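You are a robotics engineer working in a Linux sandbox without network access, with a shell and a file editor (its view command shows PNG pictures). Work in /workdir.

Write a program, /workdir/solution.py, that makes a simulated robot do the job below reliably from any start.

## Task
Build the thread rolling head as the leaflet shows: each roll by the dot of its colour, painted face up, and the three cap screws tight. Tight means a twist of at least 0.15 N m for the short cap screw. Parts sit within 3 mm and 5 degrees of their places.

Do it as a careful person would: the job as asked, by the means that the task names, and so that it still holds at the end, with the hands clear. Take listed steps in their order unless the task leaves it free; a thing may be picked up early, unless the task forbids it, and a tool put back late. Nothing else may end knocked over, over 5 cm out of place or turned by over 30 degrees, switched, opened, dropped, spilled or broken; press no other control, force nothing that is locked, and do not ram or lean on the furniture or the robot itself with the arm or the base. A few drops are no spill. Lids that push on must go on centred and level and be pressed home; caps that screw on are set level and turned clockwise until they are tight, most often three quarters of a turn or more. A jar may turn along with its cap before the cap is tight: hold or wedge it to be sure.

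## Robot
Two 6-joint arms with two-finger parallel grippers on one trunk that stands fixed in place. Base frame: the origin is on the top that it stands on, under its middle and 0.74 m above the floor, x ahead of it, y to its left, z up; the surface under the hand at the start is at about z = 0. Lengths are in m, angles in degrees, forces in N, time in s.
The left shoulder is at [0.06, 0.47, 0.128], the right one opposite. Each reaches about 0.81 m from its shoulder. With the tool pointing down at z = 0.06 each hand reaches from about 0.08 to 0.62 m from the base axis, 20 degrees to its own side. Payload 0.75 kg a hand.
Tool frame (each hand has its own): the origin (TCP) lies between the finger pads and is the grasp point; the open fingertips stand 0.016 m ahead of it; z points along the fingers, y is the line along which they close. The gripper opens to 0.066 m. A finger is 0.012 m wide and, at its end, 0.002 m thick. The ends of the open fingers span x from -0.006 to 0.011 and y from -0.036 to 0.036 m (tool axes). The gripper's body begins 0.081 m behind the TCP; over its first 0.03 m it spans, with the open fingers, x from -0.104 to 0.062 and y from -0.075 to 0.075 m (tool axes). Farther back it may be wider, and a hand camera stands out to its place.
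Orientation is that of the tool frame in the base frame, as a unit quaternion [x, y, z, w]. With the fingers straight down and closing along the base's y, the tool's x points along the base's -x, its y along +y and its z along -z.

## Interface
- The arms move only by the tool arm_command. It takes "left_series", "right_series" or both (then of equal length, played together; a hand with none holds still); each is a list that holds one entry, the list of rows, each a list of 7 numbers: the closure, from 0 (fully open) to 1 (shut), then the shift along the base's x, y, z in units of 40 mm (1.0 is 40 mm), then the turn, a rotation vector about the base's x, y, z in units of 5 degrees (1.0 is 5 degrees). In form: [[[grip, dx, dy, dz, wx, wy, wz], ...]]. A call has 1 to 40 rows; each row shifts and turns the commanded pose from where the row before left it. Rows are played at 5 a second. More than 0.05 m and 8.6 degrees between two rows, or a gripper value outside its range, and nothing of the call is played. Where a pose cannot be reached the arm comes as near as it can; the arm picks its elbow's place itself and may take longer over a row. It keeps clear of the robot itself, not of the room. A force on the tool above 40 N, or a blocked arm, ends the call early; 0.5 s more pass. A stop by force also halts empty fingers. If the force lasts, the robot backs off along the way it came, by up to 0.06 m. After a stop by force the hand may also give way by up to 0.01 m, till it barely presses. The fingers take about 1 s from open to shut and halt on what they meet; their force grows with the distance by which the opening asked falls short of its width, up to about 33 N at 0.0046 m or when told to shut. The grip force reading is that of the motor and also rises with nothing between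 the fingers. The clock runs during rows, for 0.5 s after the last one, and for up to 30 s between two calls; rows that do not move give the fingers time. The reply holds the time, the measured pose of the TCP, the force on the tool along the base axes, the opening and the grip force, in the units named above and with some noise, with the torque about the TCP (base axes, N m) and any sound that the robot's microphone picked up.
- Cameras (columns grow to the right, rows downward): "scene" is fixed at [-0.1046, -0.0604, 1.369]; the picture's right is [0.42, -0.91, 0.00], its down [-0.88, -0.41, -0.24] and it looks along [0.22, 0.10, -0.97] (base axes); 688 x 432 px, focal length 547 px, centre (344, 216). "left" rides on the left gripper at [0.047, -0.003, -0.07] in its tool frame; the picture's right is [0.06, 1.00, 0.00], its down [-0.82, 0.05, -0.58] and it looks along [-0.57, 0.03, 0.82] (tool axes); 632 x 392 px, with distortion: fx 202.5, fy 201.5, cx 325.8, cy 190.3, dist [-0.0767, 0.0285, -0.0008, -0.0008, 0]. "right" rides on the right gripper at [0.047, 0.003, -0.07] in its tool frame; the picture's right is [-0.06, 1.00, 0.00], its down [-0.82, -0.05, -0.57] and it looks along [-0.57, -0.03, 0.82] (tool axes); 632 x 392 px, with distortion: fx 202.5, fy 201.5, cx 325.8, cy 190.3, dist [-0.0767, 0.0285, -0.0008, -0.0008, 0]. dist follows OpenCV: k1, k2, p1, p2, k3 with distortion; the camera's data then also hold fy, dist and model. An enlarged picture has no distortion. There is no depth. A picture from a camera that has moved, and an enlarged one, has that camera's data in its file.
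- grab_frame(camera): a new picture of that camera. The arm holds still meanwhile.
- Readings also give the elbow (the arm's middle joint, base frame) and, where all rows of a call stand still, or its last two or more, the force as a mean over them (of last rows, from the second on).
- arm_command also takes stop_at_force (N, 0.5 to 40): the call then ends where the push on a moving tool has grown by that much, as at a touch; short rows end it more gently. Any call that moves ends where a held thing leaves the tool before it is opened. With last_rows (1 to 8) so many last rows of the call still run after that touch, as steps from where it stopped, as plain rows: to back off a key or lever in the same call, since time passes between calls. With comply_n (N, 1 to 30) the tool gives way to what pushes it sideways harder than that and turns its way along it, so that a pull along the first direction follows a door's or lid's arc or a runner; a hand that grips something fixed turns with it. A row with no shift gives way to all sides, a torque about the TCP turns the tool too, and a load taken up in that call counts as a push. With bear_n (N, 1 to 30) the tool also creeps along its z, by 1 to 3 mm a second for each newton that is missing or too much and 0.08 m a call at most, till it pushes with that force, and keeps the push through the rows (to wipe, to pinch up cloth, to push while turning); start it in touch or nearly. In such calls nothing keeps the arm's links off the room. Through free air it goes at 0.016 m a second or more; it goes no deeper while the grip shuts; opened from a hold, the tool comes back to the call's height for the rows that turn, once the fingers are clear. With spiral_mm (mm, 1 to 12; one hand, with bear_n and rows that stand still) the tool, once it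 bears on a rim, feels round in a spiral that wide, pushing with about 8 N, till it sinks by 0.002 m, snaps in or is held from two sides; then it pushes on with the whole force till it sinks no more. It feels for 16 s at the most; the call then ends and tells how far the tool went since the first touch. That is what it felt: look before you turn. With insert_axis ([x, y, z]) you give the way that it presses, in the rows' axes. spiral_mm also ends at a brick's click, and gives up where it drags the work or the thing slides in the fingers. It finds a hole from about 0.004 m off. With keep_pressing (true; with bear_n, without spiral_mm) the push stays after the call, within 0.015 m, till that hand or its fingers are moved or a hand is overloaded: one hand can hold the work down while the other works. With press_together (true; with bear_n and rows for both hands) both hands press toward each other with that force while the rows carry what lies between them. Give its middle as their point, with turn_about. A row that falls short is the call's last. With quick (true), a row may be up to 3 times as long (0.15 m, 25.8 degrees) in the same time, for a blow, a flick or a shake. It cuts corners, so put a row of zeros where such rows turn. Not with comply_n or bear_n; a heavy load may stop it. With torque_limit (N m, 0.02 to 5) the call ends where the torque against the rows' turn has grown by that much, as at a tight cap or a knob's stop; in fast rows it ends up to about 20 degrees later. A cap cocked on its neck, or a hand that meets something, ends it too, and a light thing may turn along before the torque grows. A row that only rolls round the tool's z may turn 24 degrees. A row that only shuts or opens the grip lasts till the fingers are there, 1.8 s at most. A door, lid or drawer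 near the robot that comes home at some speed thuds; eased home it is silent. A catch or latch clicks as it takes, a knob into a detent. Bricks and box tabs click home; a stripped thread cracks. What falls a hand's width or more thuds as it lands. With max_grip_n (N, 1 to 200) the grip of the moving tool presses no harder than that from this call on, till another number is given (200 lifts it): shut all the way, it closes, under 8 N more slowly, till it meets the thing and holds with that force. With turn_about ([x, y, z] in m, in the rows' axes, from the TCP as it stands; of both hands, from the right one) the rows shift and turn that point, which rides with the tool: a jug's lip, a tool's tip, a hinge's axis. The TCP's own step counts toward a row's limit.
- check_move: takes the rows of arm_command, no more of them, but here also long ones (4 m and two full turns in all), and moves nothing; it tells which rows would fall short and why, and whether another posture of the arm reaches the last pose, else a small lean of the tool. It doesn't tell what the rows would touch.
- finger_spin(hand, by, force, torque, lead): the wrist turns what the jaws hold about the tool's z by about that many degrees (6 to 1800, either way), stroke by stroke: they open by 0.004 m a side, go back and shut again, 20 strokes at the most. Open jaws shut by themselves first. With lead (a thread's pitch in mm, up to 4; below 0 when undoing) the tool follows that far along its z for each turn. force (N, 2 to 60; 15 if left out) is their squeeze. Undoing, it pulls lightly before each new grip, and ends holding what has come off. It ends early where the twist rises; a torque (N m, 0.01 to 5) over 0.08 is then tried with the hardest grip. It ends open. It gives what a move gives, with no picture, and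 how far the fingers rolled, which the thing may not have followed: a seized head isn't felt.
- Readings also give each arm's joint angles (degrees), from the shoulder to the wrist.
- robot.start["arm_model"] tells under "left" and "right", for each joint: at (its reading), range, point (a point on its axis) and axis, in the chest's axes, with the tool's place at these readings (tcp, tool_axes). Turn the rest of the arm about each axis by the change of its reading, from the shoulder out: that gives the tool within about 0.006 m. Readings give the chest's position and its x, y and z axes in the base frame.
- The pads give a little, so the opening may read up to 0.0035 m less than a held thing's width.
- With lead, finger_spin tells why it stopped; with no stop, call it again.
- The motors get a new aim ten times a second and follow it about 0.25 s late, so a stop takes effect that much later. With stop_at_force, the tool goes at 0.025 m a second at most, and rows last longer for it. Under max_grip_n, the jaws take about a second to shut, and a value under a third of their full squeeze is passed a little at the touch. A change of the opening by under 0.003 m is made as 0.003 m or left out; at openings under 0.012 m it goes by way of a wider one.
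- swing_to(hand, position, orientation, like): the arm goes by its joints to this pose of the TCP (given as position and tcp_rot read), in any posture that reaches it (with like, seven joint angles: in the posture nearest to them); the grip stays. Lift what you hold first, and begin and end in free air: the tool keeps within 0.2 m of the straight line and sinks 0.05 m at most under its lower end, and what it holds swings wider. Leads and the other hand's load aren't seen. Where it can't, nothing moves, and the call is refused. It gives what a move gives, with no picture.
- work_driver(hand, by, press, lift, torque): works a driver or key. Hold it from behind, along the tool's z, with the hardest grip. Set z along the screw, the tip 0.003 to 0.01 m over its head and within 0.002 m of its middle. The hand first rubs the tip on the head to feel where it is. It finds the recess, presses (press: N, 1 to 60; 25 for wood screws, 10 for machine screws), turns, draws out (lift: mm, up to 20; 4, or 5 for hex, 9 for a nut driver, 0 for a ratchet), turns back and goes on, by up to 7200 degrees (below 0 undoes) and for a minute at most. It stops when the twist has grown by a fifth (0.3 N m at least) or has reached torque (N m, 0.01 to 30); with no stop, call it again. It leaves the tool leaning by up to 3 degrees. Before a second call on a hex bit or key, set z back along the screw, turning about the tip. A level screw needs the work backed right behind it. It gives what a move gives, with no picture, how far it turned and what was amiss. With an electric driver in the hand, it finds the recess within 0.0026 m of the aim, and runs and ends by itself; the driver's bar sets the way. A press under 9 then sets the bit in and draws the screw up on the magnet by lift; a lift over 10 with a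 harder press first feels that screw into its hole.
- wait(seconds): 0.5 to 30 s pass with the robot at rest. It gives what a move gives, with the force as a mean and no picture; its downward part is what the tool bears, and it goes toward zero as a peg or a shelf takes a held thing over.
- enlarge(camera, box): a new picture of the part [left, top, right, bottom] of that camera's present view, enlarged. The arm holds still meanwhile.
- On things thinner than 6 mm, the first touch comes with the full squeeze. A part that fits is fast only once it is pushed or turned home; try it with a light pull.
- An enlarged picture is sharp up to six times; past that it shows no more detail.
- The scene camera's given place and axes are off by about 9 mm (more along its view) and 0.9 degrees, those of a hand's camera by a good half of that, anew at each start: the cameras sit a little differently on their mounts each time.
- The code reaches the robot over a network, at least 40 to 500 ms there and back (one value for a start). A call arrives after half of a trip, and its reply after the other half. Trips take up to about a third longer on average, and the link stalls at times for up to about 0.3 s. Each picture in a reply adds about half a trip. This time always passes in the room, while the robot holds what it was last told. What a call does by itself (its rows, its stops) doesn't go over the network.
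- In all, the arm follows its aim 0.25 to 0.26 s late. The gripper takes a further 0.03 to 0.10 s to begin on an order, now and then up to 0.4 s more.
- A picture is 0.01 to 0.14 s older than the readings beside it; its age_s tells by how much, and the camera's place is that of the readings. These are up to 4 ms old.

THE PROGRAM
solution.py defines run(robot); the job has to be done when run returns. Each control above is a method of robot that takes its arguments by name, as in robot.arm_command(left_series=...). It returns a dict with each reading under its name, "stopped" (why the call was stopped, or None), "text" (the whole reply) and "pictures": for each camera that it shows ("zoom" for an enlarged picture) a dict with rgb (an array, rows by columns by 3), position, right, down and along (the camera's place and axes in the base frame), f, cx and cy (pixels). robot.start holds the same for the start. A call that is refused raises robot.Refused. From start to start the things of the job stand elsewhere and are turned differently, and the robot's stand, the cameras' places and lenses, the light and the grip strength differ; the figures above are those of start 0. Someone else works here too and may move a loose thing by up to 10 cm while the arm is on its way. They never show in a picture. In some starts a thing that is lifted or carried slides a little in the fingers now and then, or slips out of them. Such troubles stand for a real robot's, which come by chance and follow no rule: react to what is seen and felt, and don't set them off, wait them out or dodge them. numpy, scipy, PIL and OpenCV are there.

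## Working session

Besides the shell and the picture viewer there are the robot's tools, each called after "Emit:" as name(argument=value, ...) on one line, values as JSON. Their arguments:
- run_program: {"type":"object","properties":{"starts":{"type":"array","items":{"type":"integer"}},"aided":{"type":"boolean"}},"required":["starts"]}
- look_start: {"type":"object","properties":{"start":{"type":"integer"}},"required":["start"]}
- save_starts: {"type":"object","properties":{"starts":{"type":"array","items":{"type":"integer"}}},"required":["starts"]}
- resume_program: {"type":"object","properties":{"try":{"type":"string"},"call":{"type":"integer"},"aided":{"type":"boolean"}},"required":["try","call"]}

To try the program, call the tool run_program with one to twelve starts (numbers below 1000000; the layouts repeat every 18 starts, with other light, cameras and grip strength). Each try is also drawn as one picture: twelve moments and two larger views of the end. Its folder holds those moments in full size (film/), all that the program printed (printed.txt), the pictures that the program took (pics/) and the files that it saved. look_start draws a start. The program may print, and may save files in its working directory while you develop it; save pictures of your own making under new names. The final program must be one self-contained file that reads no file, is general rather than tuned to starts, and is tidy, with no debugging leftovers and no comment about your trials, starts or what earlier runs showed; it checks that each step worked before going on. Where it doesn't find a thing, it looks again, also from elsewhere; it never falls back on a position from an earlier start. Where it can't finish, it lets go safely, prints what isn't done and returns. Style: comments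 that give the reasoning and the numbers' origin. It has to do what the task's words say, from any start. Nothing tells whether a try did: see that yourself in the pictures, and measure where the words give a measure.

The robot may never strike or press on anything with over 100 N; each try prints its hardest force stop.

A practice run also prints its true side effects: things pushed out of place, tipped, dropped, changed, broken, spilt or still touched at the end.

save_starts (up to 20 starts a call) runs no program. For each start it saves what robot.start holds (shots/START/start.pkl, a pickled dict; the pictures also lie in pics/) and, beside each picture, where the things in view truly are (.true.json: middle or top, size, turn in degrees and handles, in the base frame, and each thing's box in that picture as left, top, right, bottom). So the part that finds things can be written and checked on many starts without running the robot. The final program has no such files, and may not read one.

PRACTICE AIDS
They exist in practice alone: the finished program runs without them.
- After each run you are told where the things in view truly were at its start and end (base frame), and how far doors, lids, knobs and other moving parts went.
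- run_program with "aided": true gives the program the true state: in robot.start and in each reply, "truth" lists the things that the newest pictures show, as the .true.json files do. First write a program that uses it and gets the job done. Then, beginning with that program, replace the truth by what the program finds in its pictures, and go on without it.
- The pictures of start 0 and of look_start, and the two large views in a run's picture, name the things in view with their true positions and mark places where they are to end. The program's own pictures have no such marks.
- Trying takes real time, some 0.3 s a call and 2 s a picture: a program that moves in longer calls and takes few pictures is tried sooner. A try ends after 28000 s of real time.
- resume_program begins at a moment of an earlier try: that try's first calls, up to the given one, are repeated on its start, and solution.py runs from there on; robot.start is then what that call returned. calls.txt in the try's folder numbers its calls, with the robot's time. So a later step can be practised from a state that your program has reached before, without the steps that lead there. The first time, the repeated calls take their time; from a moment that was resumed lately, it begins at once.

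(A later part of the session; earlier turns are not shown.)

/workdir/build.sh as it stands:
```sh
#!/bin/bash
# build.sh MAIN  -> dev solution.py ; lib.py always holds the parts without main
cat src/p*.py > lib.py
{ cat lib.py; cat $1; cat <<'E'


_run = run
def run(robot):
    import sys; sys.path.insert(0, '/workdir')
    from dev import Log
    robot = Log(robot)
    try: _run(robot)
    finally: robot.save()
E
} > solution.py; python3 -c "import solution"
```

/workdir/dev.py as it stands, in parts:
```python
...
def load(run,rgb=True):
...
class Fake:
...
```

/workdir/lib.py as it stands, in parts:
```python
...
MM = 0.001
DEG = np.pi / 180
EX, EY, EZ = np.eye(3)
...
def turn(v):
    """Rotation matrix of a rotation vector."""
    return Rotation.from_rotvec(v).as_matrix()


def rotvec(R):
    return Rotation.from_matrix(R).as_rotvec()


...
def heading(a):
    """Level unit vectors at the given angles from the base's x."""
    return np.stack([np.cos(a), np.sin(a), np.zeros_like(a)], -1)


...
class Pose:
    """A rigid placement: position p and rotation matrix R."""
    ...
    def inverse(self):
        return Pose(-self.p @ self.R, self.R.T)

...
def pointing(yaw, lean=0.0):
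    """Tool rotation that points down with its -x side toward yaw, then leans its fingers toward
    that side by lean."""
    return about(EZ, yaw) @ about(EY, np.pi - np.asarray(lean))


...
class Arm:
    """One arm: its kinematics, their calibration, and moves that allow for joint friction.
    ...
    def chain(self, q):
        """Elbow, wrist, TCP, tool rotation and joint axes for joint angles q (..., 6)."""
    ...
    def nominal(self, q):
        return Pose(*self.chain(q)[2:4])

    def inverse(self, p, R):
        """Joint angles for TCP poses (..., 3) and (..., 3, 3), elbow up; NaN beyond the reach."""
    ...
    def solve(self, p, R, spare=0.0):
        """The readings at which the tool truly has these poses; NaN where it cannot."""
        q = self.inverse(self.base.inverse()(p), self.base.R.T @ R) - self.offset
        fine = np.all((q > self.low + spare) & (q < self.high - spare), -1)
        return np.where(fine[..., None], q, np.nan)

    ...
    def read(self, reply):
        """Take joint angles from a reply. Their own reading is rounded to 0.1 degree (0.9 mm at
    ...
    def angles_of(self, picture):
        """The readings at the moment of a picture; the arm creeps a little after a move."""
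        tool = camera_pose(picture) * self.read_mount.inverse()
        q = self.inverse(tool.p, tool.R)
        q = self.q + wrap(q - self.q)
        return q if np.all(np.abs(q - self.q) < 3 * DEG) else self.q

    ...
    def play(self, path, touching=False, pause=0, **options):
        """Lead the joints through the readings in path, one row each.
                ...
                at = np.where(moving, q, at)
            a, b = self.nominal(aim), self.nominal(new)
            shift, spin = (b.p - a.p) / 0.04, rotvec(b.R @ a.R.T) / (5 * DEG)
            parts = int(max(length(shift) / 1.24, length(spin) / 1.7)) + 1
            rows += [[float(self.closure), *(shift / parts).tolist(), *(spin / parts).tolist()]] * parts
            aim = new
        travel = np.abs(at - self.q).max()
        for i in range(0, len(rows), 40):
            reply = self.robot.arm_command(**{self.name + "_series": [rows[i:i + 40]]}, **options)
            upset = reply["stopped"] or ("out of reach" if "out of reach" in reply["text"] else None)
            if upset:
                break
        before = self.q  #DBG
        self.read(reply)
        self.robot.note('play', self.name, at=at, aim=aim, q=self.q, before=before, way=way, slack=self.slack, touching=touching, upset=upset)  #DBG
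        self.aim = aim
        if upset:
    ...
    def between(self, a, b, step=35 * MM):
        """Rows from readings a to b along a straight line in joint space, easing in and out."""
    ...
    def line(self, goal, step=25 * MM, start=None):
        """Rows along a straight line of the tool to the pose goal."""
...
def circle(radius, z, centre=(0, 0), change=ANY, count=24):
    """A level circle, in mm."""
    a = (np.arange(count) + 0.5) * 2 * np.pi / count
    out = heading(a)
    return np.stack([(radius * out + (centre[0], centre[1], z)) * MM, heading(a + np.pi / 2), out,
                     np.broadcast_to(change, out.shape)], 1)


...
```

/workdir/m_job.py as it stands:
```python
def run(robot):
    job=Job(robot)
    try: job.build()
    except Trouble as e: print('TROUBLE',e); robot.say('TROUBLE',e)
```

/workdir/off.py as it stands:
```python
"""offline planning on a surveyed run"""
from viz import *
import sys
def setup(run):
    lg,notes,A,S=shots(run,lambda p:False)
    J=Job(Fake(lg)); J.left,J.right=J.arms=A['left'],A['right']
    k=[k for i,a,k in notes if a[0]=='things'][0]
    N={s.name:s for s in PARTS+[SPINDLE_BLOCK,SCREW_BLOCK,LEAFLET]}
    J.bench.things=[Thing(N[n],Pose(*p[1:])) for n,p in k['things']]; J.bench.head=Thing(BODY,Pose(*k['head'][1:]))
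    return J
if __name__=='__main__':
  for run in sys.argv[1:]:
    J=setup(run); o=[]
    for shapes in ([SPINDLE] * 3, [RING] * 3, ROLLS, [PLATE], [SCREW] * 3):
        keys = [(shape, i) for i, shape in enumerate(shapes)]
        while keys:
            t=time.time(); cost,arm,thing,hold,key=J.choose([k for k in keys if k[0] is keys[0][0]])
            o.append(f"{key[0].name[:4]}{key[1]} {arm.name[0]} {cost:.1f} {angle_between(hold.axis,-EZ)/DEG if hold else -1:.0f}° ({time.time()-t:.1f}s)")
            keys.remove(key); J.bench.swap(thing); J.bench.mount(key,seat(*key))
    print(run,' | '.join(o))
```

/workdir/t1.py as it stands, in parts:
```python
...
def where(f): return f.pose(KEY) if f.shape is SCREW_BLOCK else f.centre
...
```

```bash
cd /workdir
tail -n +5 runs/012_start0/say.txt | cut -c1-150 | tail -38; echo; tail -n +5 runs/012_start9/say.txt | cut -c1-150 | tail -52
```

```text
[86 155s]   lower to 7.0 [0.2 0.5 7.5] [ 1.1 -1.   1.7] 12.6
[87 158s]   lower to -3.0 [ 0.3  0.2 -0.2] [0.7 0.6 7.3] 12.6
[91 163s]   head 0.96 0.85 [-0.1  0.4 -0.1] [-0.   0.1  0. ]
[91 163s]   inspect spindle 0.67 0.63 [ 0.3 -0.3 -1.3] [-0.9 -0.   0. ]
[91 163s] add spindle 1 left 1.28 [474.2  70.6  36.5] lean 7.5
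[93 166s]   look spindle [(np.float64(0.89), np.float64(0.62)), (np.float64(0.89), np.float64(0.62))] [ 0.1  2.1 -0.4] 0.81
[95 171s]     settle [-1.1 -1.   1.1]
[96 173s]     settle [ 0.1 -0.8 -1.2]
[97 175s]     settle [0.6 0.6 2.4]
[98 177s]     settle [-1.8 -0.1 -1. ]
[99 179s]     settle [-1.8  0.  -2.5]
[100 181s]     settle [ 0.5 -0.6  1.5]
[101 183s]   shut 12.6 33.1 [-2.1  0.9 -1.8]
[104 189s]   load 0.9 0.76 grip [-1.2  0.1  0.9] foot [-2.3 -0.   1.1] [ 0.2 -1.9 -0.6]
[104 189s]   head 0.87 0.62 [ 0.4 -0.1  0.1] [-0. -0.  0.]
[106 191s]   load 0.84 0.76 grip [-0.   0.   0.2] foot [ 0.2 -0.   0.2] [ 0.1  0.4 -0.1]
[106 191s]   head 0.9 0.56 [-0.3 -0.1 -0. ] [-0. -0.  0.]
[107 194s]     settle [ 0.1 -0.5  0.7]
[108 196s]   lower to 7.0 [0.  0.4 7.6] [0.2 0.1 0.7] 12.6
[109 198s]   lower to -3.0 [ 0.3 -0.4 -0.4] [0.9 1.1 9.1] 12.6
[113 204s]   head 0.88 0.77 [-0.1 -0.1  0.2] [-0. -0. -0.]
[113 204s]   inspect spindle 0.77 0.61 [ 0.1  0.1 -0.1] [-0.1  0.1 -0. ]
[113 204s] add ring 0 left 7.47 [193.  408.1   4.3] lean 0.0
[115 210s]   look ring [(np.float64(0.95), np.float64(1.0)), (np.float64(0.95), np.float64(1.0))] [-0.4  0.6  0.2] 0.23
[117 215s]     settle [-0.8 -1.1  6.8]
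[118 216s]     settle [-1.  -1.   6.6]
[119 217s]     settle [-1.2 -1.   6.4]
[120 218s]     settle [-1.4 -0.9  6.3]
[121 219s]     settle [-1.5 -0.9  6.2]
[122 220s]     settle [-1.7 -0.9  6.1]
[124 222s]     settle [-1.9 -0.9 24. ]
[125 222s]     settle [-1.9 -0.8 23.9]
[126 223s]     settle [-2.  -0.8 23.8]
[127 224s]     settle [-2.1 -0.7 23.8]
[128 225s]     settle [-2.1 -0.7 23.7]
[129 226s]     settle [-2.1 -0.7 23.6]
[131 229s]   shut 0.0 25.9 [  0.6  -2.3 -23.5]
[133 233s] TROUBLE the fingers missed the ring

[123 234s]     settle [-2.7  1.1  1.6]
[124 236s]     settle [ 0.4  0.1 -0.1]
[125 238s]     settle [0.4 0.  0.5]
[126 240s]   shut 23.9 32.7 [0.1 0.1 0.1]
[129 248s]   load 0.75 0.95 grip [0.3 0.  0.4] foot [0.  0.  0.4] [ 0.  -3.4  0. ]
[129 248s]   head 0.98 0.59 [-0.1 -0.1  0.1] [-0.  0.  0.]
[131 250s]   load 0.69 0.95 grip [ 0.1 -0.  -0.1] foot [ 0.1 -0.  -0.1] [ 0.  -0.1  0. ]
[131 250s]   head 0.97 0.64 [ 0.2  0.1 -0. ] [ 0.  0. -0.]
[132 253s]     settle [-0.1 -0.5  0.7]
[133 255s]   lower to 42.0 [-0.8 -0.8 40.5] [ 0.2 -2.1  1.2] 23.9
[134 257s]   lower to 29.0 [ 0.2  0.1 28.1] [ 0.1 -0.8  2.2] 23.9
[135 261s]   lower to -3.0 [ 0.1  0.4 -0.1] [ 1.  -1.5 11. ] 23.9
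[139 267s]   head 0.97 0.79 [-0.2  0.1 -0. ] [0. 0. 0.]
[139 267s]   inspect ring 0.98 0.69 [-0.4 -0.   0.7] [ 0.2  0.1 -0. ]
[139 267s] add ring 2 left 7.53 [265.8 144.8   4.2] lean 0.0
[141 270s]   look ring [(np.float64(1.0), np.float64(1.0)), (np.float64(1.0), np.float64(1.0))] [-0.3  0.4  0.1] 0.28
[143 276s]     settle [-0.8  1.4 -0.6]
[144 277s]     settle [-1.2  1.8 -1.6]
[145 280s]     settle [ 0.5 -1.9  3. ]
[146 282s]     settle [0.1 0.5 0.5]
[147 284s]     settle [-0.4  1.   1.3]
[148 286s]     settle [0.5 0.  0.1]
[149 288s]   shut 24.8 32.8 [-0.6  0.5 -0.2]
[152 293s]   load 0.7 1.0 grip [ 0.6  0.  -0.8] foot [ 0.5  0.  -0.8] [-0. -2. -0.]
[152 293s]   head 0.97 0.5 [ 0.  -0.  -0.1] [-0.  0.  0.]
[154 296s]   load 0.66 1.0 grip [-0.1 -0.   0.1] foot [-0.1 -0.   0.1] [-0.  -0.3 -0. ]
[154 296s]   head 0.98 0.57 [ 0.1 -0.1  0.2] [-0.  0. -0.]
[155 298s]     settle [-1.3 -0.  -1.3]
[156 300s]     settle [-0.1 -0.8  1.8]
[157 302s]     settle [ 0.1 -0.5 -0.2]
[158 304s]   lower to 42.0 [ 0.1 -0.8 42.2] [-0.2 -1.3  0.9] 24.8
[159 307s]   lower to 29.0 [-0.5  0.7 27.5] [ 1.4 -0.9  0.9] 24.8
[160 310s]   lower to -3.0 [-0.2  0.1  0.5] [ 1.1 -0.8 10.8] 24.8
[164 317s]   head 0.97 0.75 [ 0.1 -0.  -0.1] [-0.  0. -0.]
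[164 317s]   inspect ring 1.0 0.7 [ 0.1 -0.   1.1] [0.4 0.1 0. ]
[164 317s] add ring 1 left 7.57 [398.2 360.2   4.3] lean 0.0
[166 321s]   look ring [(np.float64(1.0), np.float64(1.0)), (np.float64(1.0), np.float64(1.0))] [-0.   0.5  0.6] 0.15
[168 326s]     settle [-1.1  1.   1.7]
[169 328s]     settle [-0.2  0.5  0.4]
[170 330s]   shut 24.2 33.5 [ 0.4 -0.3  0. ]
[173 338s]   load 0.65 0.97 grip [-0.1 -0.   0.7] foot [-0.1 -0.   0.7] [-0.   0.1 -0. ]
[173 338s]   head 0.97 0.66 [-0.1  0.1  0.1] [-0. -0.  0.]
[175 341s]   load 0.61 0.96 grip [-0.1  0.   0.1] foot [-0.1  0.   0.1] [-0.  -0.5 -0. ]
[175 341s]   head 0.96 0.56 [ 0.1 -0.1 -0.1] [-0. -0.  0.]
[176 343s]     settle [-0.8 -0.   0.5]
[177 345s]     settle [ 0.3 -1.7 -2.4]
[178 347s]     settle [ 1.5 -1.   5.2]
[179 349s]     settle [-1.3  3.4 -6.6]
[180 351s]     settle [ 0.5 -0.8  0.4]
[181 353s]   lower to 42.0 [ 0.5 -2.3 42.6] [ 0.6 -1.   1.1] 24.2
[182 356s]   lower to 29.0 [ 1.2 -2.5 34.5] [ 3.6 -7.8  2.2] 24.2
[182 356s] TROUBLE the ring has caught on its way down
```

```bash
cd /workdir && python3 - <<'E'
from viz import *
np.set_printoptions(precision=2,suppress=True,linewidth=200,sign='+',floatmode='fixed')
lg,notes,_=load('runs/012_start0',False)
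for i in (117,124): print([l for l in lg[i][2]['text'].split('\n') if 'reach' in l], lg[i][2]['left_joint angles'])
lg,notes,_=load('runs/012_start9',False)
for i,a,k in notes:
    if a[0]=='play' and (174<=i<=182 or 143<=i<=148):
        print(i,'move',(k['at']-k['before'])[:5]/DEG,'miss',(k['q']-k['at'])[:5]/DEG,'aim-q',(k['aim']-k['q'])[:5]/DEG,'slack',k['slack'][:5]/DEG, len(lg[i][1]['left_series'][0]))
E
```

```text
[] [26.0, -28.5, 0.0, 154.6, -2.4, 54.7, -17.1]
["left hand out of reach, approached as far as the arm can: row 1 (row 1: the arm would meet the robot's body; short by 0.005 m and 1.0 degrees)"] [26.0, -28.4, 0.0, 154.7, -2.4, 54.7, -17.1]
143 move [-0.06 +5.48 +3.66 +0.00 -8.01] miss [-0.00 -0.17 +0.40 +0.01 -0.19] aim-q [-0.14 +1.03 -0.08 +0.16 -0.03] slack [+0.15 +0.86 +0.32 +0.23 +0.22] 9
144 move [+0.00 +0.08 -0.27 +0.00 +0.00] miss [-0.03 +0.08 +0.24 +0.02 +0.11] aim-q [-0.11 +0.81 -0.52 +0.14 -0.30] slack [+0.15 +0.89 +0.28 +0.23 +0.21] 6
145 move [+0.00 -0.02 -0.32 +0.00 +0.00] miss [-0.01 -0.37 -0.12 -0.15 -0.12] aim-q [-0.10 -0.51 -0.27 +0.29 -0.18] slack [+0.15 +0.88 +0.38 +0.23 +0.21] 6
146 move [+0.10 +0.31 +0.20 +0.00 +0.00] miss [+0.05 -0.16 +0.13 +0.01 -0.06] aim-q [+0.10 +0.87 +0.23 +0.28 -0.11] slack [+0.15 +0.71 +0.36 +0.23 +0.21] 6
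147 move [-0.05 +2.19 +0.85 +0.00 -2.80] miss [+0.02 -0.19 +0.00 +0.02 +0.39] aim-q [-0.15 +0.94 +0.31 +0.26 -0.59] slack [+0.14 +0.75 +0.31 +0.23 +0.21] 8
148 move [-0.02 +0.36 -0.27 +0.00 +0.00] miss [+0.06 -0.03 +0.02 +0.00 -0.09] aim-q [-0.19 +0.80 -0.33 +0.25 -0.23] slack [+0.14 +0.77 +0.31 +0.23 +0.22] 6
174 move [-0.42 -2.07 +7.21 +0.89 -6.44] miss [+0.45 +0.92 -1.12 -0.62 +0.36] aim-q [-0.56 -1.69 +1.24 +0.88 -0.50] slack [+0.11 +0.78 +0.12 +0.25 +0.14] 7
176 move [-0.57 -0.52 +1.35 +0.94 -0.66] miss [-0.19 +0.03 -0.15 +0.28 +0.22] aim-q [+0.08 -1.04 +0.45 -0.01 -0.41] slack [+0.11 +1.01 +0.29 +0.27 +0.18] 6
177 move [+0.08 +0.10 -0.09 +0.00 +0.00] miss [-0.04 -0.12 +0.67 +0.00 -1.09] aim-q [+0.15 +1.13 -0.98 +0.19 +0.83] slack [+0.11 +1.01 +0.31 +0.26 +0.20] 6
178 move [+0.03 -0.01 -0.42 +0.00 +0.87] miss [+0.11 -0.55 -0.01 +0.00 -0.29] aim-q [+0.01 -0.52 -0.59 +0.18 +0.50] slack [+0.12 +1.07 +0.60 +0.26 +0.20] 6
179 move [-0.10 +0.36 +0.34 +0.00 +0.00] miss [-0.01 +0.14 +1.03 +0.05 -0.14] aim-q [-0.10 +0.80 -0.43 +0.13 +0.49] slack [+0.11 +0.94 +0.60 +0.26 +0.32] 6
180 move [+0.00 -0.22 -0.87 +0.00 +0.00] miss [+0.00 +0.10 -0.27 +0.00 +0.01] aim-q [-0.11 -1.01 -0.09 +0.13 +0.48] slack [+0.11 +0.91 +0.35 +0.26 +0.32] 6
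181 move [+0.00 +0.21 +1.41 +0.00 -1.25] miss [-0.05 +0.22 -0.54 -0.01 -0.11] aim-q [-0.05 +0.70 +0.85 +0.15 -0.21] slack [+0.11 +0.93 +0.31 +0.26 +0.32] 7
182 move [+0.04 -0.03 +2.64 +0.00 -2.20] miss [-0.03 -0.60 +0.06 +0.13 -0.62] aim-q [+0.14 -0.33 +0.25 +0.02 +0.30] slack [+0.11 +0.93 +0.31 +0.26 +0.32] 8
```

```bash
cd /workdir && cat > mo.py <<'E'
from viz import *
def series(run,h='left'):
    lg,notes,ps=load(run,False); A=Arm(Fake(lg),h); C=A.nominal(A.q); out=[]; pic={p['i']:p for p in ps}; aim=A.q.copy()
    for i,(n,kw,r,tag) in enumerate(lg):
        if n=='arm_command' and h+'_series' in kw:
            rows=np.array(kw[h+'_series'][0]); path=[aim]
            for row in rows:
                C=Pose(C.p+row[1:4]*.04,turn(row[4:]*5*DEG)@C.R); path.append(A.inverse(C.p,C.R))
            aim=path[-1]; q0=A.q.copy(); A.read(r)
            out.append(dict(i=i,aim=aim,path=np.array(path),q=A.q.copy(),q0=q0,t=r['time_s'],n=len(rows),grip=rows[-1,0],bad='out of reach' in r['text'] or r['stopped'],force=A.force))
        elif n=='enlarge' and kw['camera']==h and out: out[-1].setdefault('qp',A.angles_of(pic[i]))
    return out
if __name__=='__main__':
    import matplotlib; matplotlib.use('Agg'); import matplotlib.pyplot as plt,sys
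    O=series(sys.argv[1]); O=[o for o in O if o['i']>=int(sys.argv[2])]
    f,ax=plt.subplots(4,1,figsize=(16,11))
    for a,j in zip(ax,(0,1,2,4)):
        I=np.arange(len(O)); e=np.array([(o['q']-o['aim'])[j] for o in O])/DEG; d=np.array([(o['path'][-1]-o['path'][0])[j] for o in O])/DEG; m=np.array([(o['q']-o['q0'])[j] for o in O])/DEG
        a.plot(I,e,'k-',lw=.4); a.scatter(I,e,c=np.where(np.abs(m)<.05,'gray',np.where(m>0,'r','b')),s=8+10*np.minimum(np.abs(d),10))
        for k,o in enumerate(O):
            if 'qp' in o: a.plot([k,k+.5],[e[k],(o['qp']-o['aim'])[j]/DEG],'g-',lw=2)
        a.set_xticks(I[::2]); a.set_xticklabels([o['i'] for o in O][::2],fontsize=7); a.set_ylabel(f'q{j+1}-aim'); a.grid(alpha=.3)
    plt.tight_layout(); plt.savefig('v/a.png',dpi=90)
E
python3 mo.py runs/012_start9 60
```

```text
Traceback (most recent call last):
  File "/workdir/mo.py", line 14, in <module>
    import matplotlib; matplotlib.use('Agg'); import matplotlib.pyplot as plt,sys
    ^^^^^^^^^^^^^^^^^
ModuleNotFoundError: No module named 'matplotlib'
```

View /workdir/v/a.png

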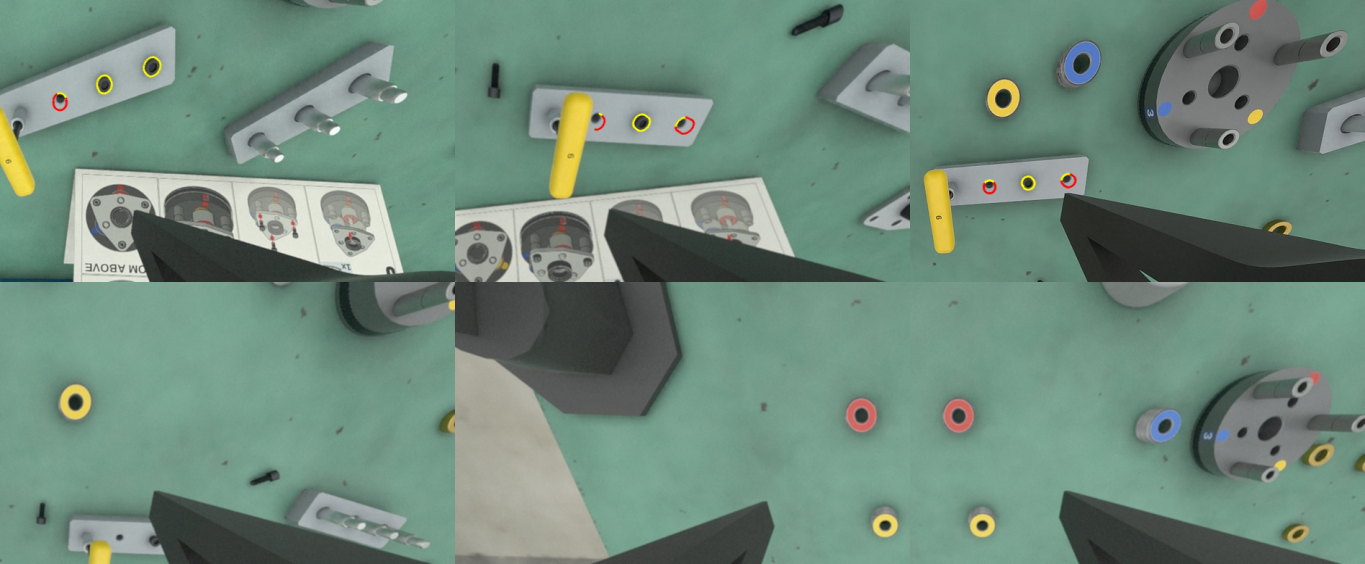

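```bash
cd /workdir && python3 - <<'E'
s=open('mo.py').read()
s=s[:s.index("if __name__")]+'''if __name__=='__main__':
    import sys
    O=series(sys.argv[1],sys.argv[3] if len(sys.argv)>3 else 'left'); O=[o for o in O if o['i']>=int(sys.argv[2])][:110]; ims=[]
    for j in (0,1,2,4):
        im=np.full((230,1400,3),255,'u1'); e=np.array([(o['q']-o['aim'])[j] for o in O])/DEG; d=np.array([(o['path'][-1]-o['path'][0])[j] for o in O])/DEG; m=np.array([(o['q']-o['q0'])[j] for o in O])/DEG
        mid=np.median(e); sc=55 if j else 150; X=lambda k:int(30+k*1360/len(O)); Y=lambda v:int(105-(v-mid)*sc)
        for v in np.arange(-6,6,.5): cv2.line(im,(0,Y(v)),(1400,Y(v)),(225,)*3); cv2.putText(im,str(v),(0,Y(v)),0,.35,(0,0,0))
        for k,o in enumerate(O):
            if k: cv2.line(im,(X(k-1),Y(e[k-1])),(X(k),Y(e[k])),(160,)*3)
            cv2.circle(im,(X(k),Y(e[k])),int(2+min(abs(d[k]),12)**.5*1.2),(128,)*3 if abs(m[k])<.05 else (0,0,255) if m[k]>0 else (255,0,0),-1)
            if 'qp' in o: cv2.line(im,(X(k),Y(e[k])),(X(k+.6),Y((o['qp']-o['aim'])[j]/DEG)),(0,160,0),2)
            if k%2==0: cv2.putText(im,str(o['i']),(X(k)-9,225),0,.3,(0,0,0))
        cv2.putText(im,f'q{j+1}-aim',(40,15),0,.5,(0,0,0)); ims.append(im)
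    cv2.imwrite('v/a.png',np.vstack(ims))
'''
open('mo.py','w').write(s)
E
python3 mo.py runs/012_start9 60
```

```text
(no output)
```

View /workdir/v/a.png

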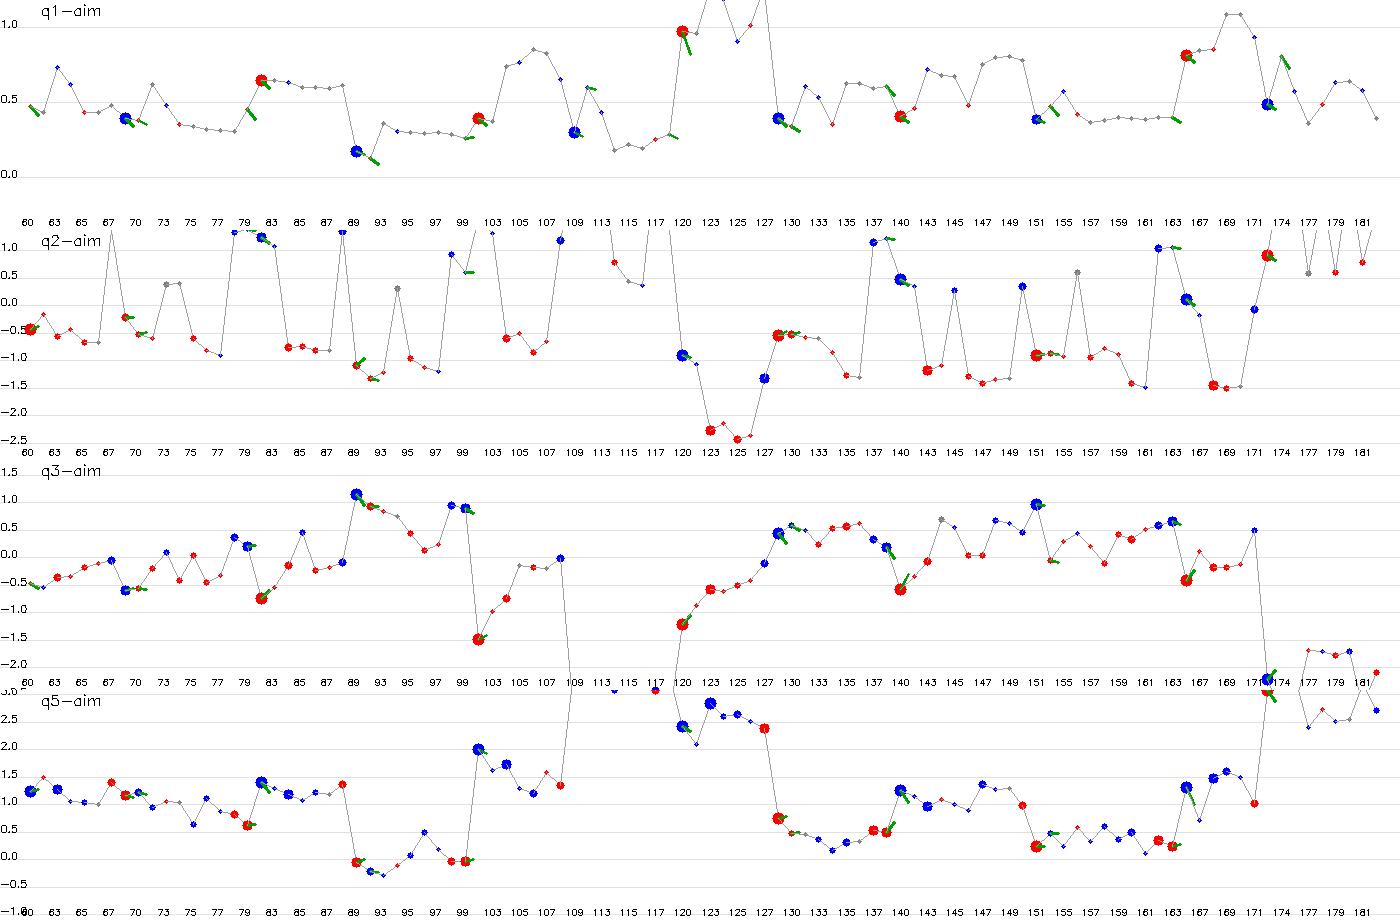

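```bash
cd /workdir && cat > mo2.py <<'E'
from viz import *
import sys
np.set_printoptions(precision=2,suppress=True,linewidth=200,floatmode='fixed')
def data(run,h):
    lg,notes,ps=load(run,False); A=Arm(Fake(lg),h); C=A.nominal(A.q); out=[]; pic={p['i']:p for p in ps}; N={i:k for i,a,k in notes if a[0]=='play'}
    for i,(n,kw,r,tag) in enumerate(lg):
        if n=='arm_command' and h+'_series' in kw:
            rows=np.array(kw[h+'_series'][0])
            for row in rows: C=Pose(C.p+row[1:4]*.04,turn(row[4:]*5*DEG)@C.R)
            q0=A.q.copy(); A.read(r)
            if 'out of reach' in r['text'] or r['stopped']: break
            if i in N: out.append(dict(i=i,C=C,q=A.q.copy(),q0=q0,way=N[i]['way'],touch=N[i]['touching'],pause=np.all(rows[-2:,1:]==0),force=A.force,tag=tag,rows=rows))
        elif n=='enlarge' and kw['camera']==h and out: out[-1].setdefault('qp',A.angles_of(pic[i]))
        elif n=='finger_spin' and kw['hand']==h: break
    return lg,A,out
def basis(A,q):
    e,w,t,R,ax=A.chain(q); r=lambda a,b,k:np.cross(b-a,-EZ)@ax[k]
    return dict(u=r(A.shoulder,e,1),f=r(e,w,1),t=r(w,t,1),t4=r(w,t,3),t5=r(w,t,4))
if __name__=='__main__':
  for run in sys.argv[1:]:
    lg,A,O=data(run,'left'); R0=Arm(Fake(lg),'left'); R0=R0.nominal(R0.q).R
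    O=[o for o in O if not o['touch']]
    Q=np.array([o['q'] for o in O]); Cp=np.array([o['C'].p for o in O]); CR=np.array([o['C'].R for o in O]); W=np.array([o['way'] for o in O]); M=np.array([o['q']-o['q0'] for o in O])
    use=(M*W>.15*DEG); P=np.array([o['pause'] for o in O])
    B=[basis(A,q) for q in Q]; g={k:np.array([b[k] for b in B]) for k in B[0]}
    G2=g['u']*1.0+g['f']*.75+g['t']*.3; G3=g['f']*.75+g['t']*.3
    def model(x):
        aim=A.inverse(Cp+x[:3]*MM,CR@R0.T@turn(x[3:6]*DEG)@R0)
        sag=np.stack([0*G2,x[6]*G2,x[7]*G3,x[8]*g['t4'],x[9]*g['t5'],0*G2],1)
        sl=x[10:16]+np.stack([x[16]*G2,x[17]*G2,x[18]*G3,0*G2,0*G2,0*G2],1)+np.where(P,0,1)[:,None]*x[19:25]
        return (Q-aim)/DEG-sag+W*sl
    r=least_squares(lambda x:np.r_[np.nan_to_num(model(x)[use]),x*.003],np.zeros(25)); x=r.x; E=model(x)
    print(run,len(O),'off',x[:3],x[3:6],'to down',rotvec(pointing(0)@R0.T)/DEG,'sag',x[6:10],'\n slack',x[10:16],x[16:19],'fast extra',x[19:25])
    for nm,m in (('slow',P),('fast',~P)): print(' ',nm,np.array([np.sqrt(np.nanmean(E[use[:,j]&m,j]**2)) if (use[:,j]&m).any() else -1 for j in range(6)]),(use&m[:,None]).sum(0))
    for j in (1,2,4): print(j+1,' '.join(f"{o['i']}:{E[k,j]:+.2f}" for k,o in enumerate(O) if use[k,j] and P[k] and o['i']>118))
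E
python3 mo2.py runs/012_start9 runs/012_start0
```

```text
runs/012_start9 89 off [ 0.15  0.32 10.34] [-1.21 -0.55 -0.05] to down [-0.92 -0.43  0.30] sag [2.46 2.98 2.43 3.25] 
 slack [0.27 0.09 0.36 0.14 0.11 0.09] [-0.41  1.80 -0.04] fast extra [-0.07 -0.00  0.20 -0.00  0.07  0.14]
  slow [0.08 0.14 0.20 0.20 0.25 0.15] [14 34 35 11 25  9]
  fast [0.16 0.14 0.20 0.15 0.17 0.24] [26 29 29 21 29 28]
2 123:-0.05 124:+0.08 125:+0.01 130:+0.14 132:+0.10 143:+0.12 144:+0.19 145:+0.12 146:+0.00 147:-0.05 148:-0.01 153:+0.01 155:-0.02 168:-0.04 169:+0.00 174:+0.14 176:+0.14 178:-0.48 179:+0.09
3 123:+0.02 125:-0.00 130:+0.03 132:-0.08 143:-0.07 145:-0.07 146:+0.03 147:-0.07 148:-0.13 153:-0.22 155:+0.10 156:-0.31 157:+0.03 168:-0.17 169:-0.28 174:-0.38 176:-0.46 178:+0.19 179:+0.42 180:+0.16
5 123:+0.22 124:-0.04 125:-0.11 130:-0.03 143:-0.21 147:+0.23 153:+0.01 168:+0.30 169:+0.47 174:+0.37 176:+0.57 178:-0.00
runs/012_start0 51 off [-0.99  2.17  9.82] [-1.14 -0.69  0.03] to down [-0.85 -0.62  0.28] sag [2.96 0.64 3.52 2.27] 
 slack [0.02 0.69 0.71 0.20 0.36 0.08] [ 0.24  0.07 -2.01] fast extra [-0.01 -0.00  0.28 -0.08 -0.06  0.08]
  slow [0.09 0.19 0.33 0.05 0.37 0.15] [10 13 17  7 14  6]
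  fast [0.19 0.16 0.32 0.11 0.19 0.20] [18 18 22 18 21 22]
2 
3 
5 
```

```bash
cd /workdir && cat > m_ramp.py <<'E'
def run(robot):
    A=Arm(robot,'left')
    for r,n in ((.54,0),(.42,1)):
        w=-50*DEG; goal=Pose(A.shoulder*[1,1,0]+r*heading(w)+.17*EZ,pointing(w))
        A.play(A.between(A.q,A.solve(goal.p,goal.R)),pause=3)
        for d in ((-EZ,heading(w)) if n==0 else (-EZ,)):
            for s in (1,-1):
                robot.tag=f'ramp{n}'
                for k in range(22):
                    step=(s*d*(.8 if k<8 else .5)*MM*(2 if d[2] else 1)/.04).tolist()
                    A.read(robot.arm_command(left_series=[[[0,*step,0,0,0],[0]*7]]))
E
./build.sh m_ramp.py
```

```text
(no output)
```

Emit:
run_program(starts=[9], aided=true)

```text
start 9: the program ran to its end; ended at 166 s after 134 calls; force stops 0; side effects: none; picture: runs/013_start9/film.png
truly, at the start (base frame, m): rolling head body middle [0.261, -0.01, 0.035], turned -81.0 degrees; roll spindle middle [0.403, 0.169, 0.036], turned -108.0 degrees; bronze thrust ring middle [0.269, 0.146, 0.004], turned -113.0 degrees; red thread roll middle [0.309, -0.315, 0.013], turned 10.0 degrees; roll spindle middle [0.39, 0.127, 0.036], turned -108.0 degrees; bronze thrust ring middle [0.401, 0.362, 0.004], turned -9.0 degrees; yellow thread roll middle [0.101, -0.27, 0.013], turned -14.0 degrees; roll spindle middle [0.376, 0.085, 0.036], turned -108.0 degrees; bronze thrust ring middle [0.237, 0.402, 0.004], turned 147.0 degrees; blue thread roll middle [0.154, 0.018, 0.013], turned -98.0 degrees; front plate middle [0.053, 0.312, 0.011], turned -86.0 degrees; short cap screw middle [0.202, -0.109, 0.005], turned -166.0 degrees; short cap screw middle [0.36, -0.121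, 0.005], turned 149.0 degrees; short cap screw middle [0.314, -0.228, 0.005], turned -73.0 degrees; yellow hex key middle [0.423, -0.161, 0.065], turned 1.0 degrees; spindle block middle [0.39, 0.127, 0.011], turned -108.0 degrees
truly, at the end (base frame, m): rolling head body middle [0.261, -0.01, 0.035], turned -81.0 degrees; roll spindle middle [0.403, 0.169, 0.036], turned -108.0 degrees; bronze thrust ring middle [0.269, 0.146, 0.004], turned -113.0 degrees; red thread roll middle [0.309, -0.315, 0.013], turned 10.0 degrees; roll spindle middle [0.39, 0.127, 0.036], turned -108.0 degrees; bronze thrust ring middle [0.401, 0.362, 0.004], turned -9.0 degrees; yellow thread roll middle [0.101, -0.27, 0.013], turned -14.0 degrees; roll spindle middle [0.376, 0.085, 0.036], turned -108.0 degrees; bronze thrust ring middle [0.237, 0.402, 0.004], turned 147.0 degrees; blue thread roll middle [0.154, 0.018, 0.013], turned -98.0 degrees; front plate middle [0.053, 0.312, 0.011], turned -86.0 degrees; short cap screw middle [0.202, -0.109, 0.005], turned -166.0 degrees; short cap screw middle [0.36, -0.121, 0.005], turned 149.0 degrees; short cap screw middle [0.314, -0.228, 0.005], turned -73.0 degrees; spindle block middle [0.39, 0.127, 0.011], turned -108.0 degrees; yellow hex key middle [0.423, -0.161, 0.065], turned 1.0 degrees
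```

```bash
cd /workdir && cat > mo3.py <<'E'
from viz import *
lg,notes,ps=load('runs/013_start9',False); A=Arm(Fake(lg),'left'); R0=A.nominal(A.q).R; C=Pose(A.nominal(A.q).p+[0,0,.0103],turn(np.array([-1.2,-.55,0])*DEG)@R0); O=[]
for i,(n,kw,r,tag) in enumerate(lg[1:]):
    for row in np.array(kw['left_series'][0]): C=Pose(C.p+row[1:4]*.04,turn(row[4:]*5*DEG)@C.R)
    A.read(r); O.append((A.inverse(C.p,C.R),A.q.copy(),A.force,A.nominal(A.q).p-C.p))
aim,q,F,E=[np.array(x) for x in zip(*O)]; ims=[]
for name,ys,sc in [(f'q{j+1}-aim (black), q/4 (red)',[(q-aim)[:,j]/DEG,q[:,j]/DEG/4],60) for j in (1,2,4)]+[('Fz, Fx',[F[:,2],F[:,0]],15)]:
    im=np.full((230,1400,3),255,'u1'); X=lambda k:int(30+k*10.1)
    for v in range(-6,7): cv2.line(im,(0,115+v*30),(1400,115+v*30),(225,)*3)
    for y,col in zip(ys,((0,0,0),(0,0,255))):
        for a,b in ((0,89),(89,134)):
            m=np.median(y[a:b]); P=np.array([(X(k),115-(y[k]-m)*sc) for k in range(a,b)]).astype('i4'); cv2.polylines(im,[P],False,col,1,cv2.LINE_AA)
            for p in P: cv2.circle(im,tuple(p.tolist()),2,col,-1)
    for k in (0,22,44,66,88,111): cv2.line(im,(X(k+.5),0),(X(k+.5),230),(255,150,0))
    cv2.putText(im,name+f' grid {30/sc}',(40,15),0,.5,(0,0,0)); ims.append(im)
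cv2.imwrite('v/a.png',np.vstack(ims))
E
python3 mo3.py
```

```text
/workdir/mo3.py:12: RuntimeWarning: invalid value encountered in cast
  m=np.median(y[a:b]); P=np.array([(X(k),115-(y[k]-m)*sc) for k in range(a,b)]).astype('i4'); cv2.polylines(im,[P],False,col,1,cv2.LINE_AA)
```

View /workdir/v/a.png

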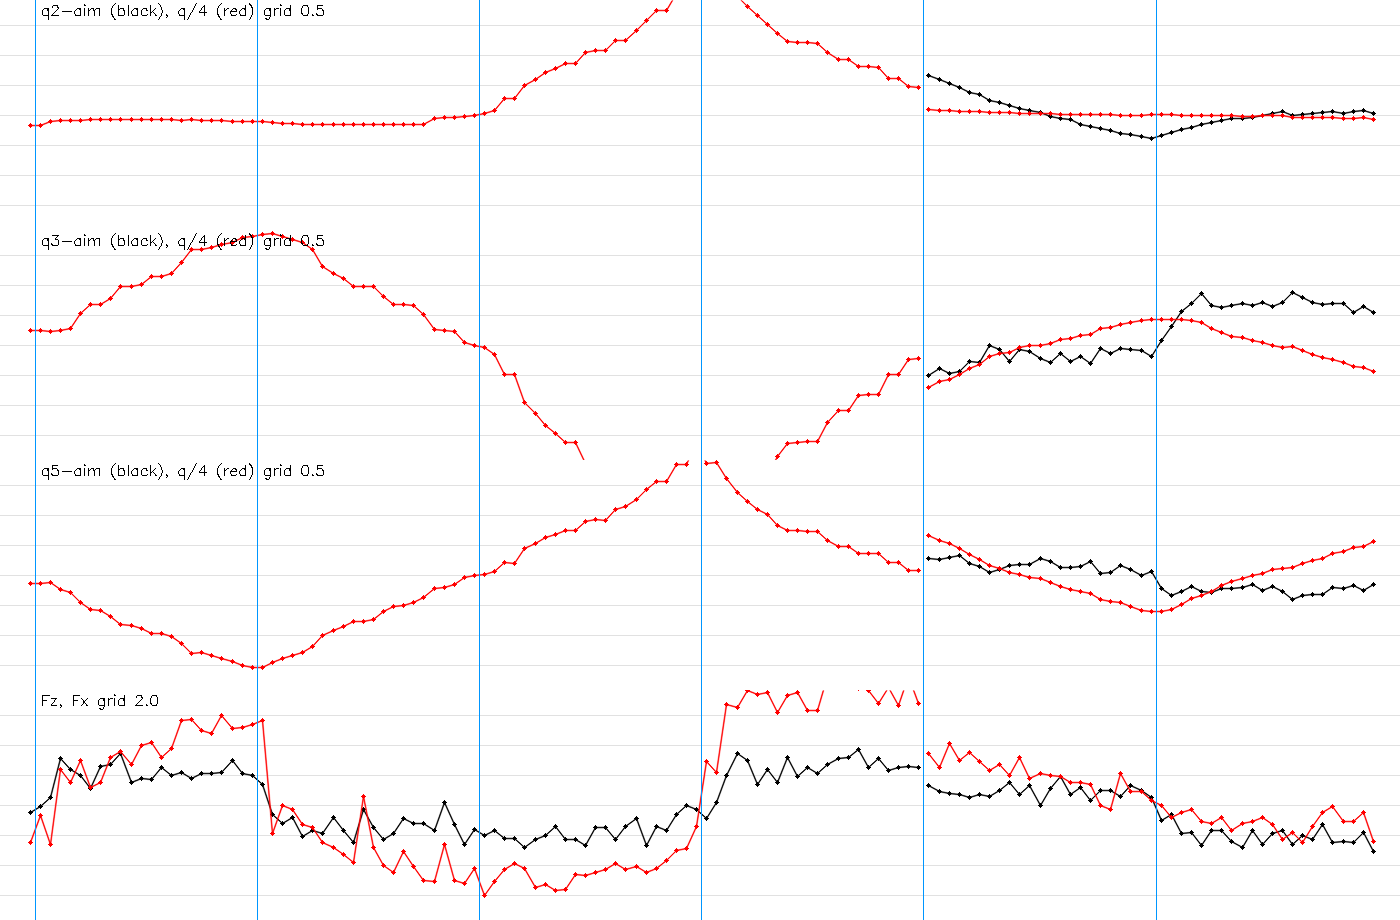

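```bash
cd /workdir && cat >> mo3.py <<'E'
np.set_printoptions(precision=2,suppress=True,linewidth=220,floatmode='fixed')
h=heading(-50*DEG)
for a,b in ((1,23),(23,45),(45,67),(67,89),(90,112)):
    print(a,'dq3',np.diff(q[a-1:b,2])/DEG); print('  dq5',np.diff(q[a-1:b,4])/DEG); print('  rad',E[a:b]@h/MM)
print(q[[0,22,66,89]]/DEG)
E
python3 mo3.py 2>/dev/null
```

```text
1 dq3 [ 0.01 -0.06  0.02  0.12  1.01  0.61  0.01  0.41  0.77  0.03  0.10  0.52  0.06  0.16  0.75  0.88 -0.01  0.13  0.19  0.17  0.28  0.09]
  dq5 [-0.00  0.04 -0.43 -0.24 -0.65 -0.43 -0.11 -0.40 -0.52 -0.04 -0.25 -0.29 -0.04 -0.21 -0.42 -0.67  0.02 -0.18 -0.19 -0.17 -0.30 -0.10]
  rad [-3.03 -2.84 -1.36 -0.81 -1.10 -1.21 -0.85 -0.56 -0.86 -0.81 -0.22 -0.67 -0.71 -0.41 -1.12 -1.35 -1.40 -1.14 -1.07 -0.99 -0.80 -0.73]
23 dq3 [ 0.15  0.08 -0.25 -0.19 -0.20 -0.47 -1.12 -0.43 -0.39 -0.52 -0.01  0.01 -0.67 -0.52 -0.01 -0.02 -0.62 -1.01 -0.06 -0.08 -0.77 -0.13]
  dq5 [-0.06  0.34  0.27  0.22  0.17  0.45  0.68  0.39  0.23  0.38 -0.01  0.14  0.48  0.34  0.11  0.14  0.37  0.62  0.02  0.21  0.50  0.14]
  rad [-1.00 -2.43 -2.62 -2.80 -2.79 -2.94 -2.05 -2.18 -1.90 -1.78 -1.72 -2.24 -2.07 -1.88 -2.25 -2.68 -2.37 -1.74 -1.65 -2.19 -1.95 -2.05]
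45 dq3 [-0.20 -0.41 -1.35 -0.01 -1.86 -0.75 -0.79 -0.52 -0.59 -0.03 -1.38 -0.16 -0.01 -1.28 -0.27 -1.12 -1.28 -1.31 -0.09 -2.27 -0.06 -3.07]
  dq5 [ 0.05  0.16  0.61 -0.02  0.95  0.38  0.39  0.21  0.24  0.00  0.63  0.07 -0.01  0.70  0.22  0.47  0.63  0.54  0.04  1.15 -0.00  1.54]
  rad [-2.46 -2.70 -1.88 -2.58 -1.76 -1.93 -2.02 -2.18 -2.01 -2.45 -1.70 -2.04 -2.49 -2.32 -3.00 -2.45 -2.16 -1.58 -2.02 -1.57 -1.94 -1.48]
67 dq3 [ 2.85 -0.03  2.09  1.81  1.20  1.25  0.88  1.27  0.91  0.07  0.05  0.01  1.26  0.76  0.04  0.99  0.06 -0.02  1.35  0.02  1.02  0.04]
  dq5 [-1.50  0.04 -1.05 -0.95 -0.57 -0.55 -0.31 -0.72 -0.37 -0.01 -0.02 -0.01 -0.63 -0.36 -0.01 -0.47 -0.02  0.02 -0.61  0.02 -0.57 -0.02]
  rad [-0.44  0.25  0.21  0.26  0.22 -0.02 -0.30 -0.13 -0.64 -0.30  0.16  0.65  0.12 -0.12  0.30 -0.10  0.29  0.75 -0.29  0.09 -0.21  0.23]
90 dq3 [0.38 0.18 0.30 0.43 0.24 0.55 0.18 0.06 0.34 0.13 0.05 0.07 0.31 0.03 0.23 0.03 0.41 0.05 0.23 0.14 0.13 0.04]
  dq5 [-0.31 -0.26 -0.28 -0.43 -0.34 -0.39 -0.24 -0.23 -0.16 -0.20 -0.08 -0.23 -0.28 -0.19 -0.16 -0.09 -0.39 -0.16 -0.06 -0.25 -0.27 -0.12]
  rad [ 0.35  0.47  0.15 -0.18 -0.00 -1.00 -0.92 -0.38 -1.31 -1.20 -1.14 -0.68 -1.02 -0.51 -0.99 -0.80 -1.23 -0.90 -1.75 -1.50 -1.13 -0.91]
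[[-49.49  42.35  36.52  -1.30 102.13  -0.02]
 [-49.47  42.64  42.75  -1.30  96.55   0.20]
 [-49.46  52.79  16.73  -1.29 111.62  -0.01]
 [-50.11  12.80  83.81   0.10  83.53   0.20]]
```

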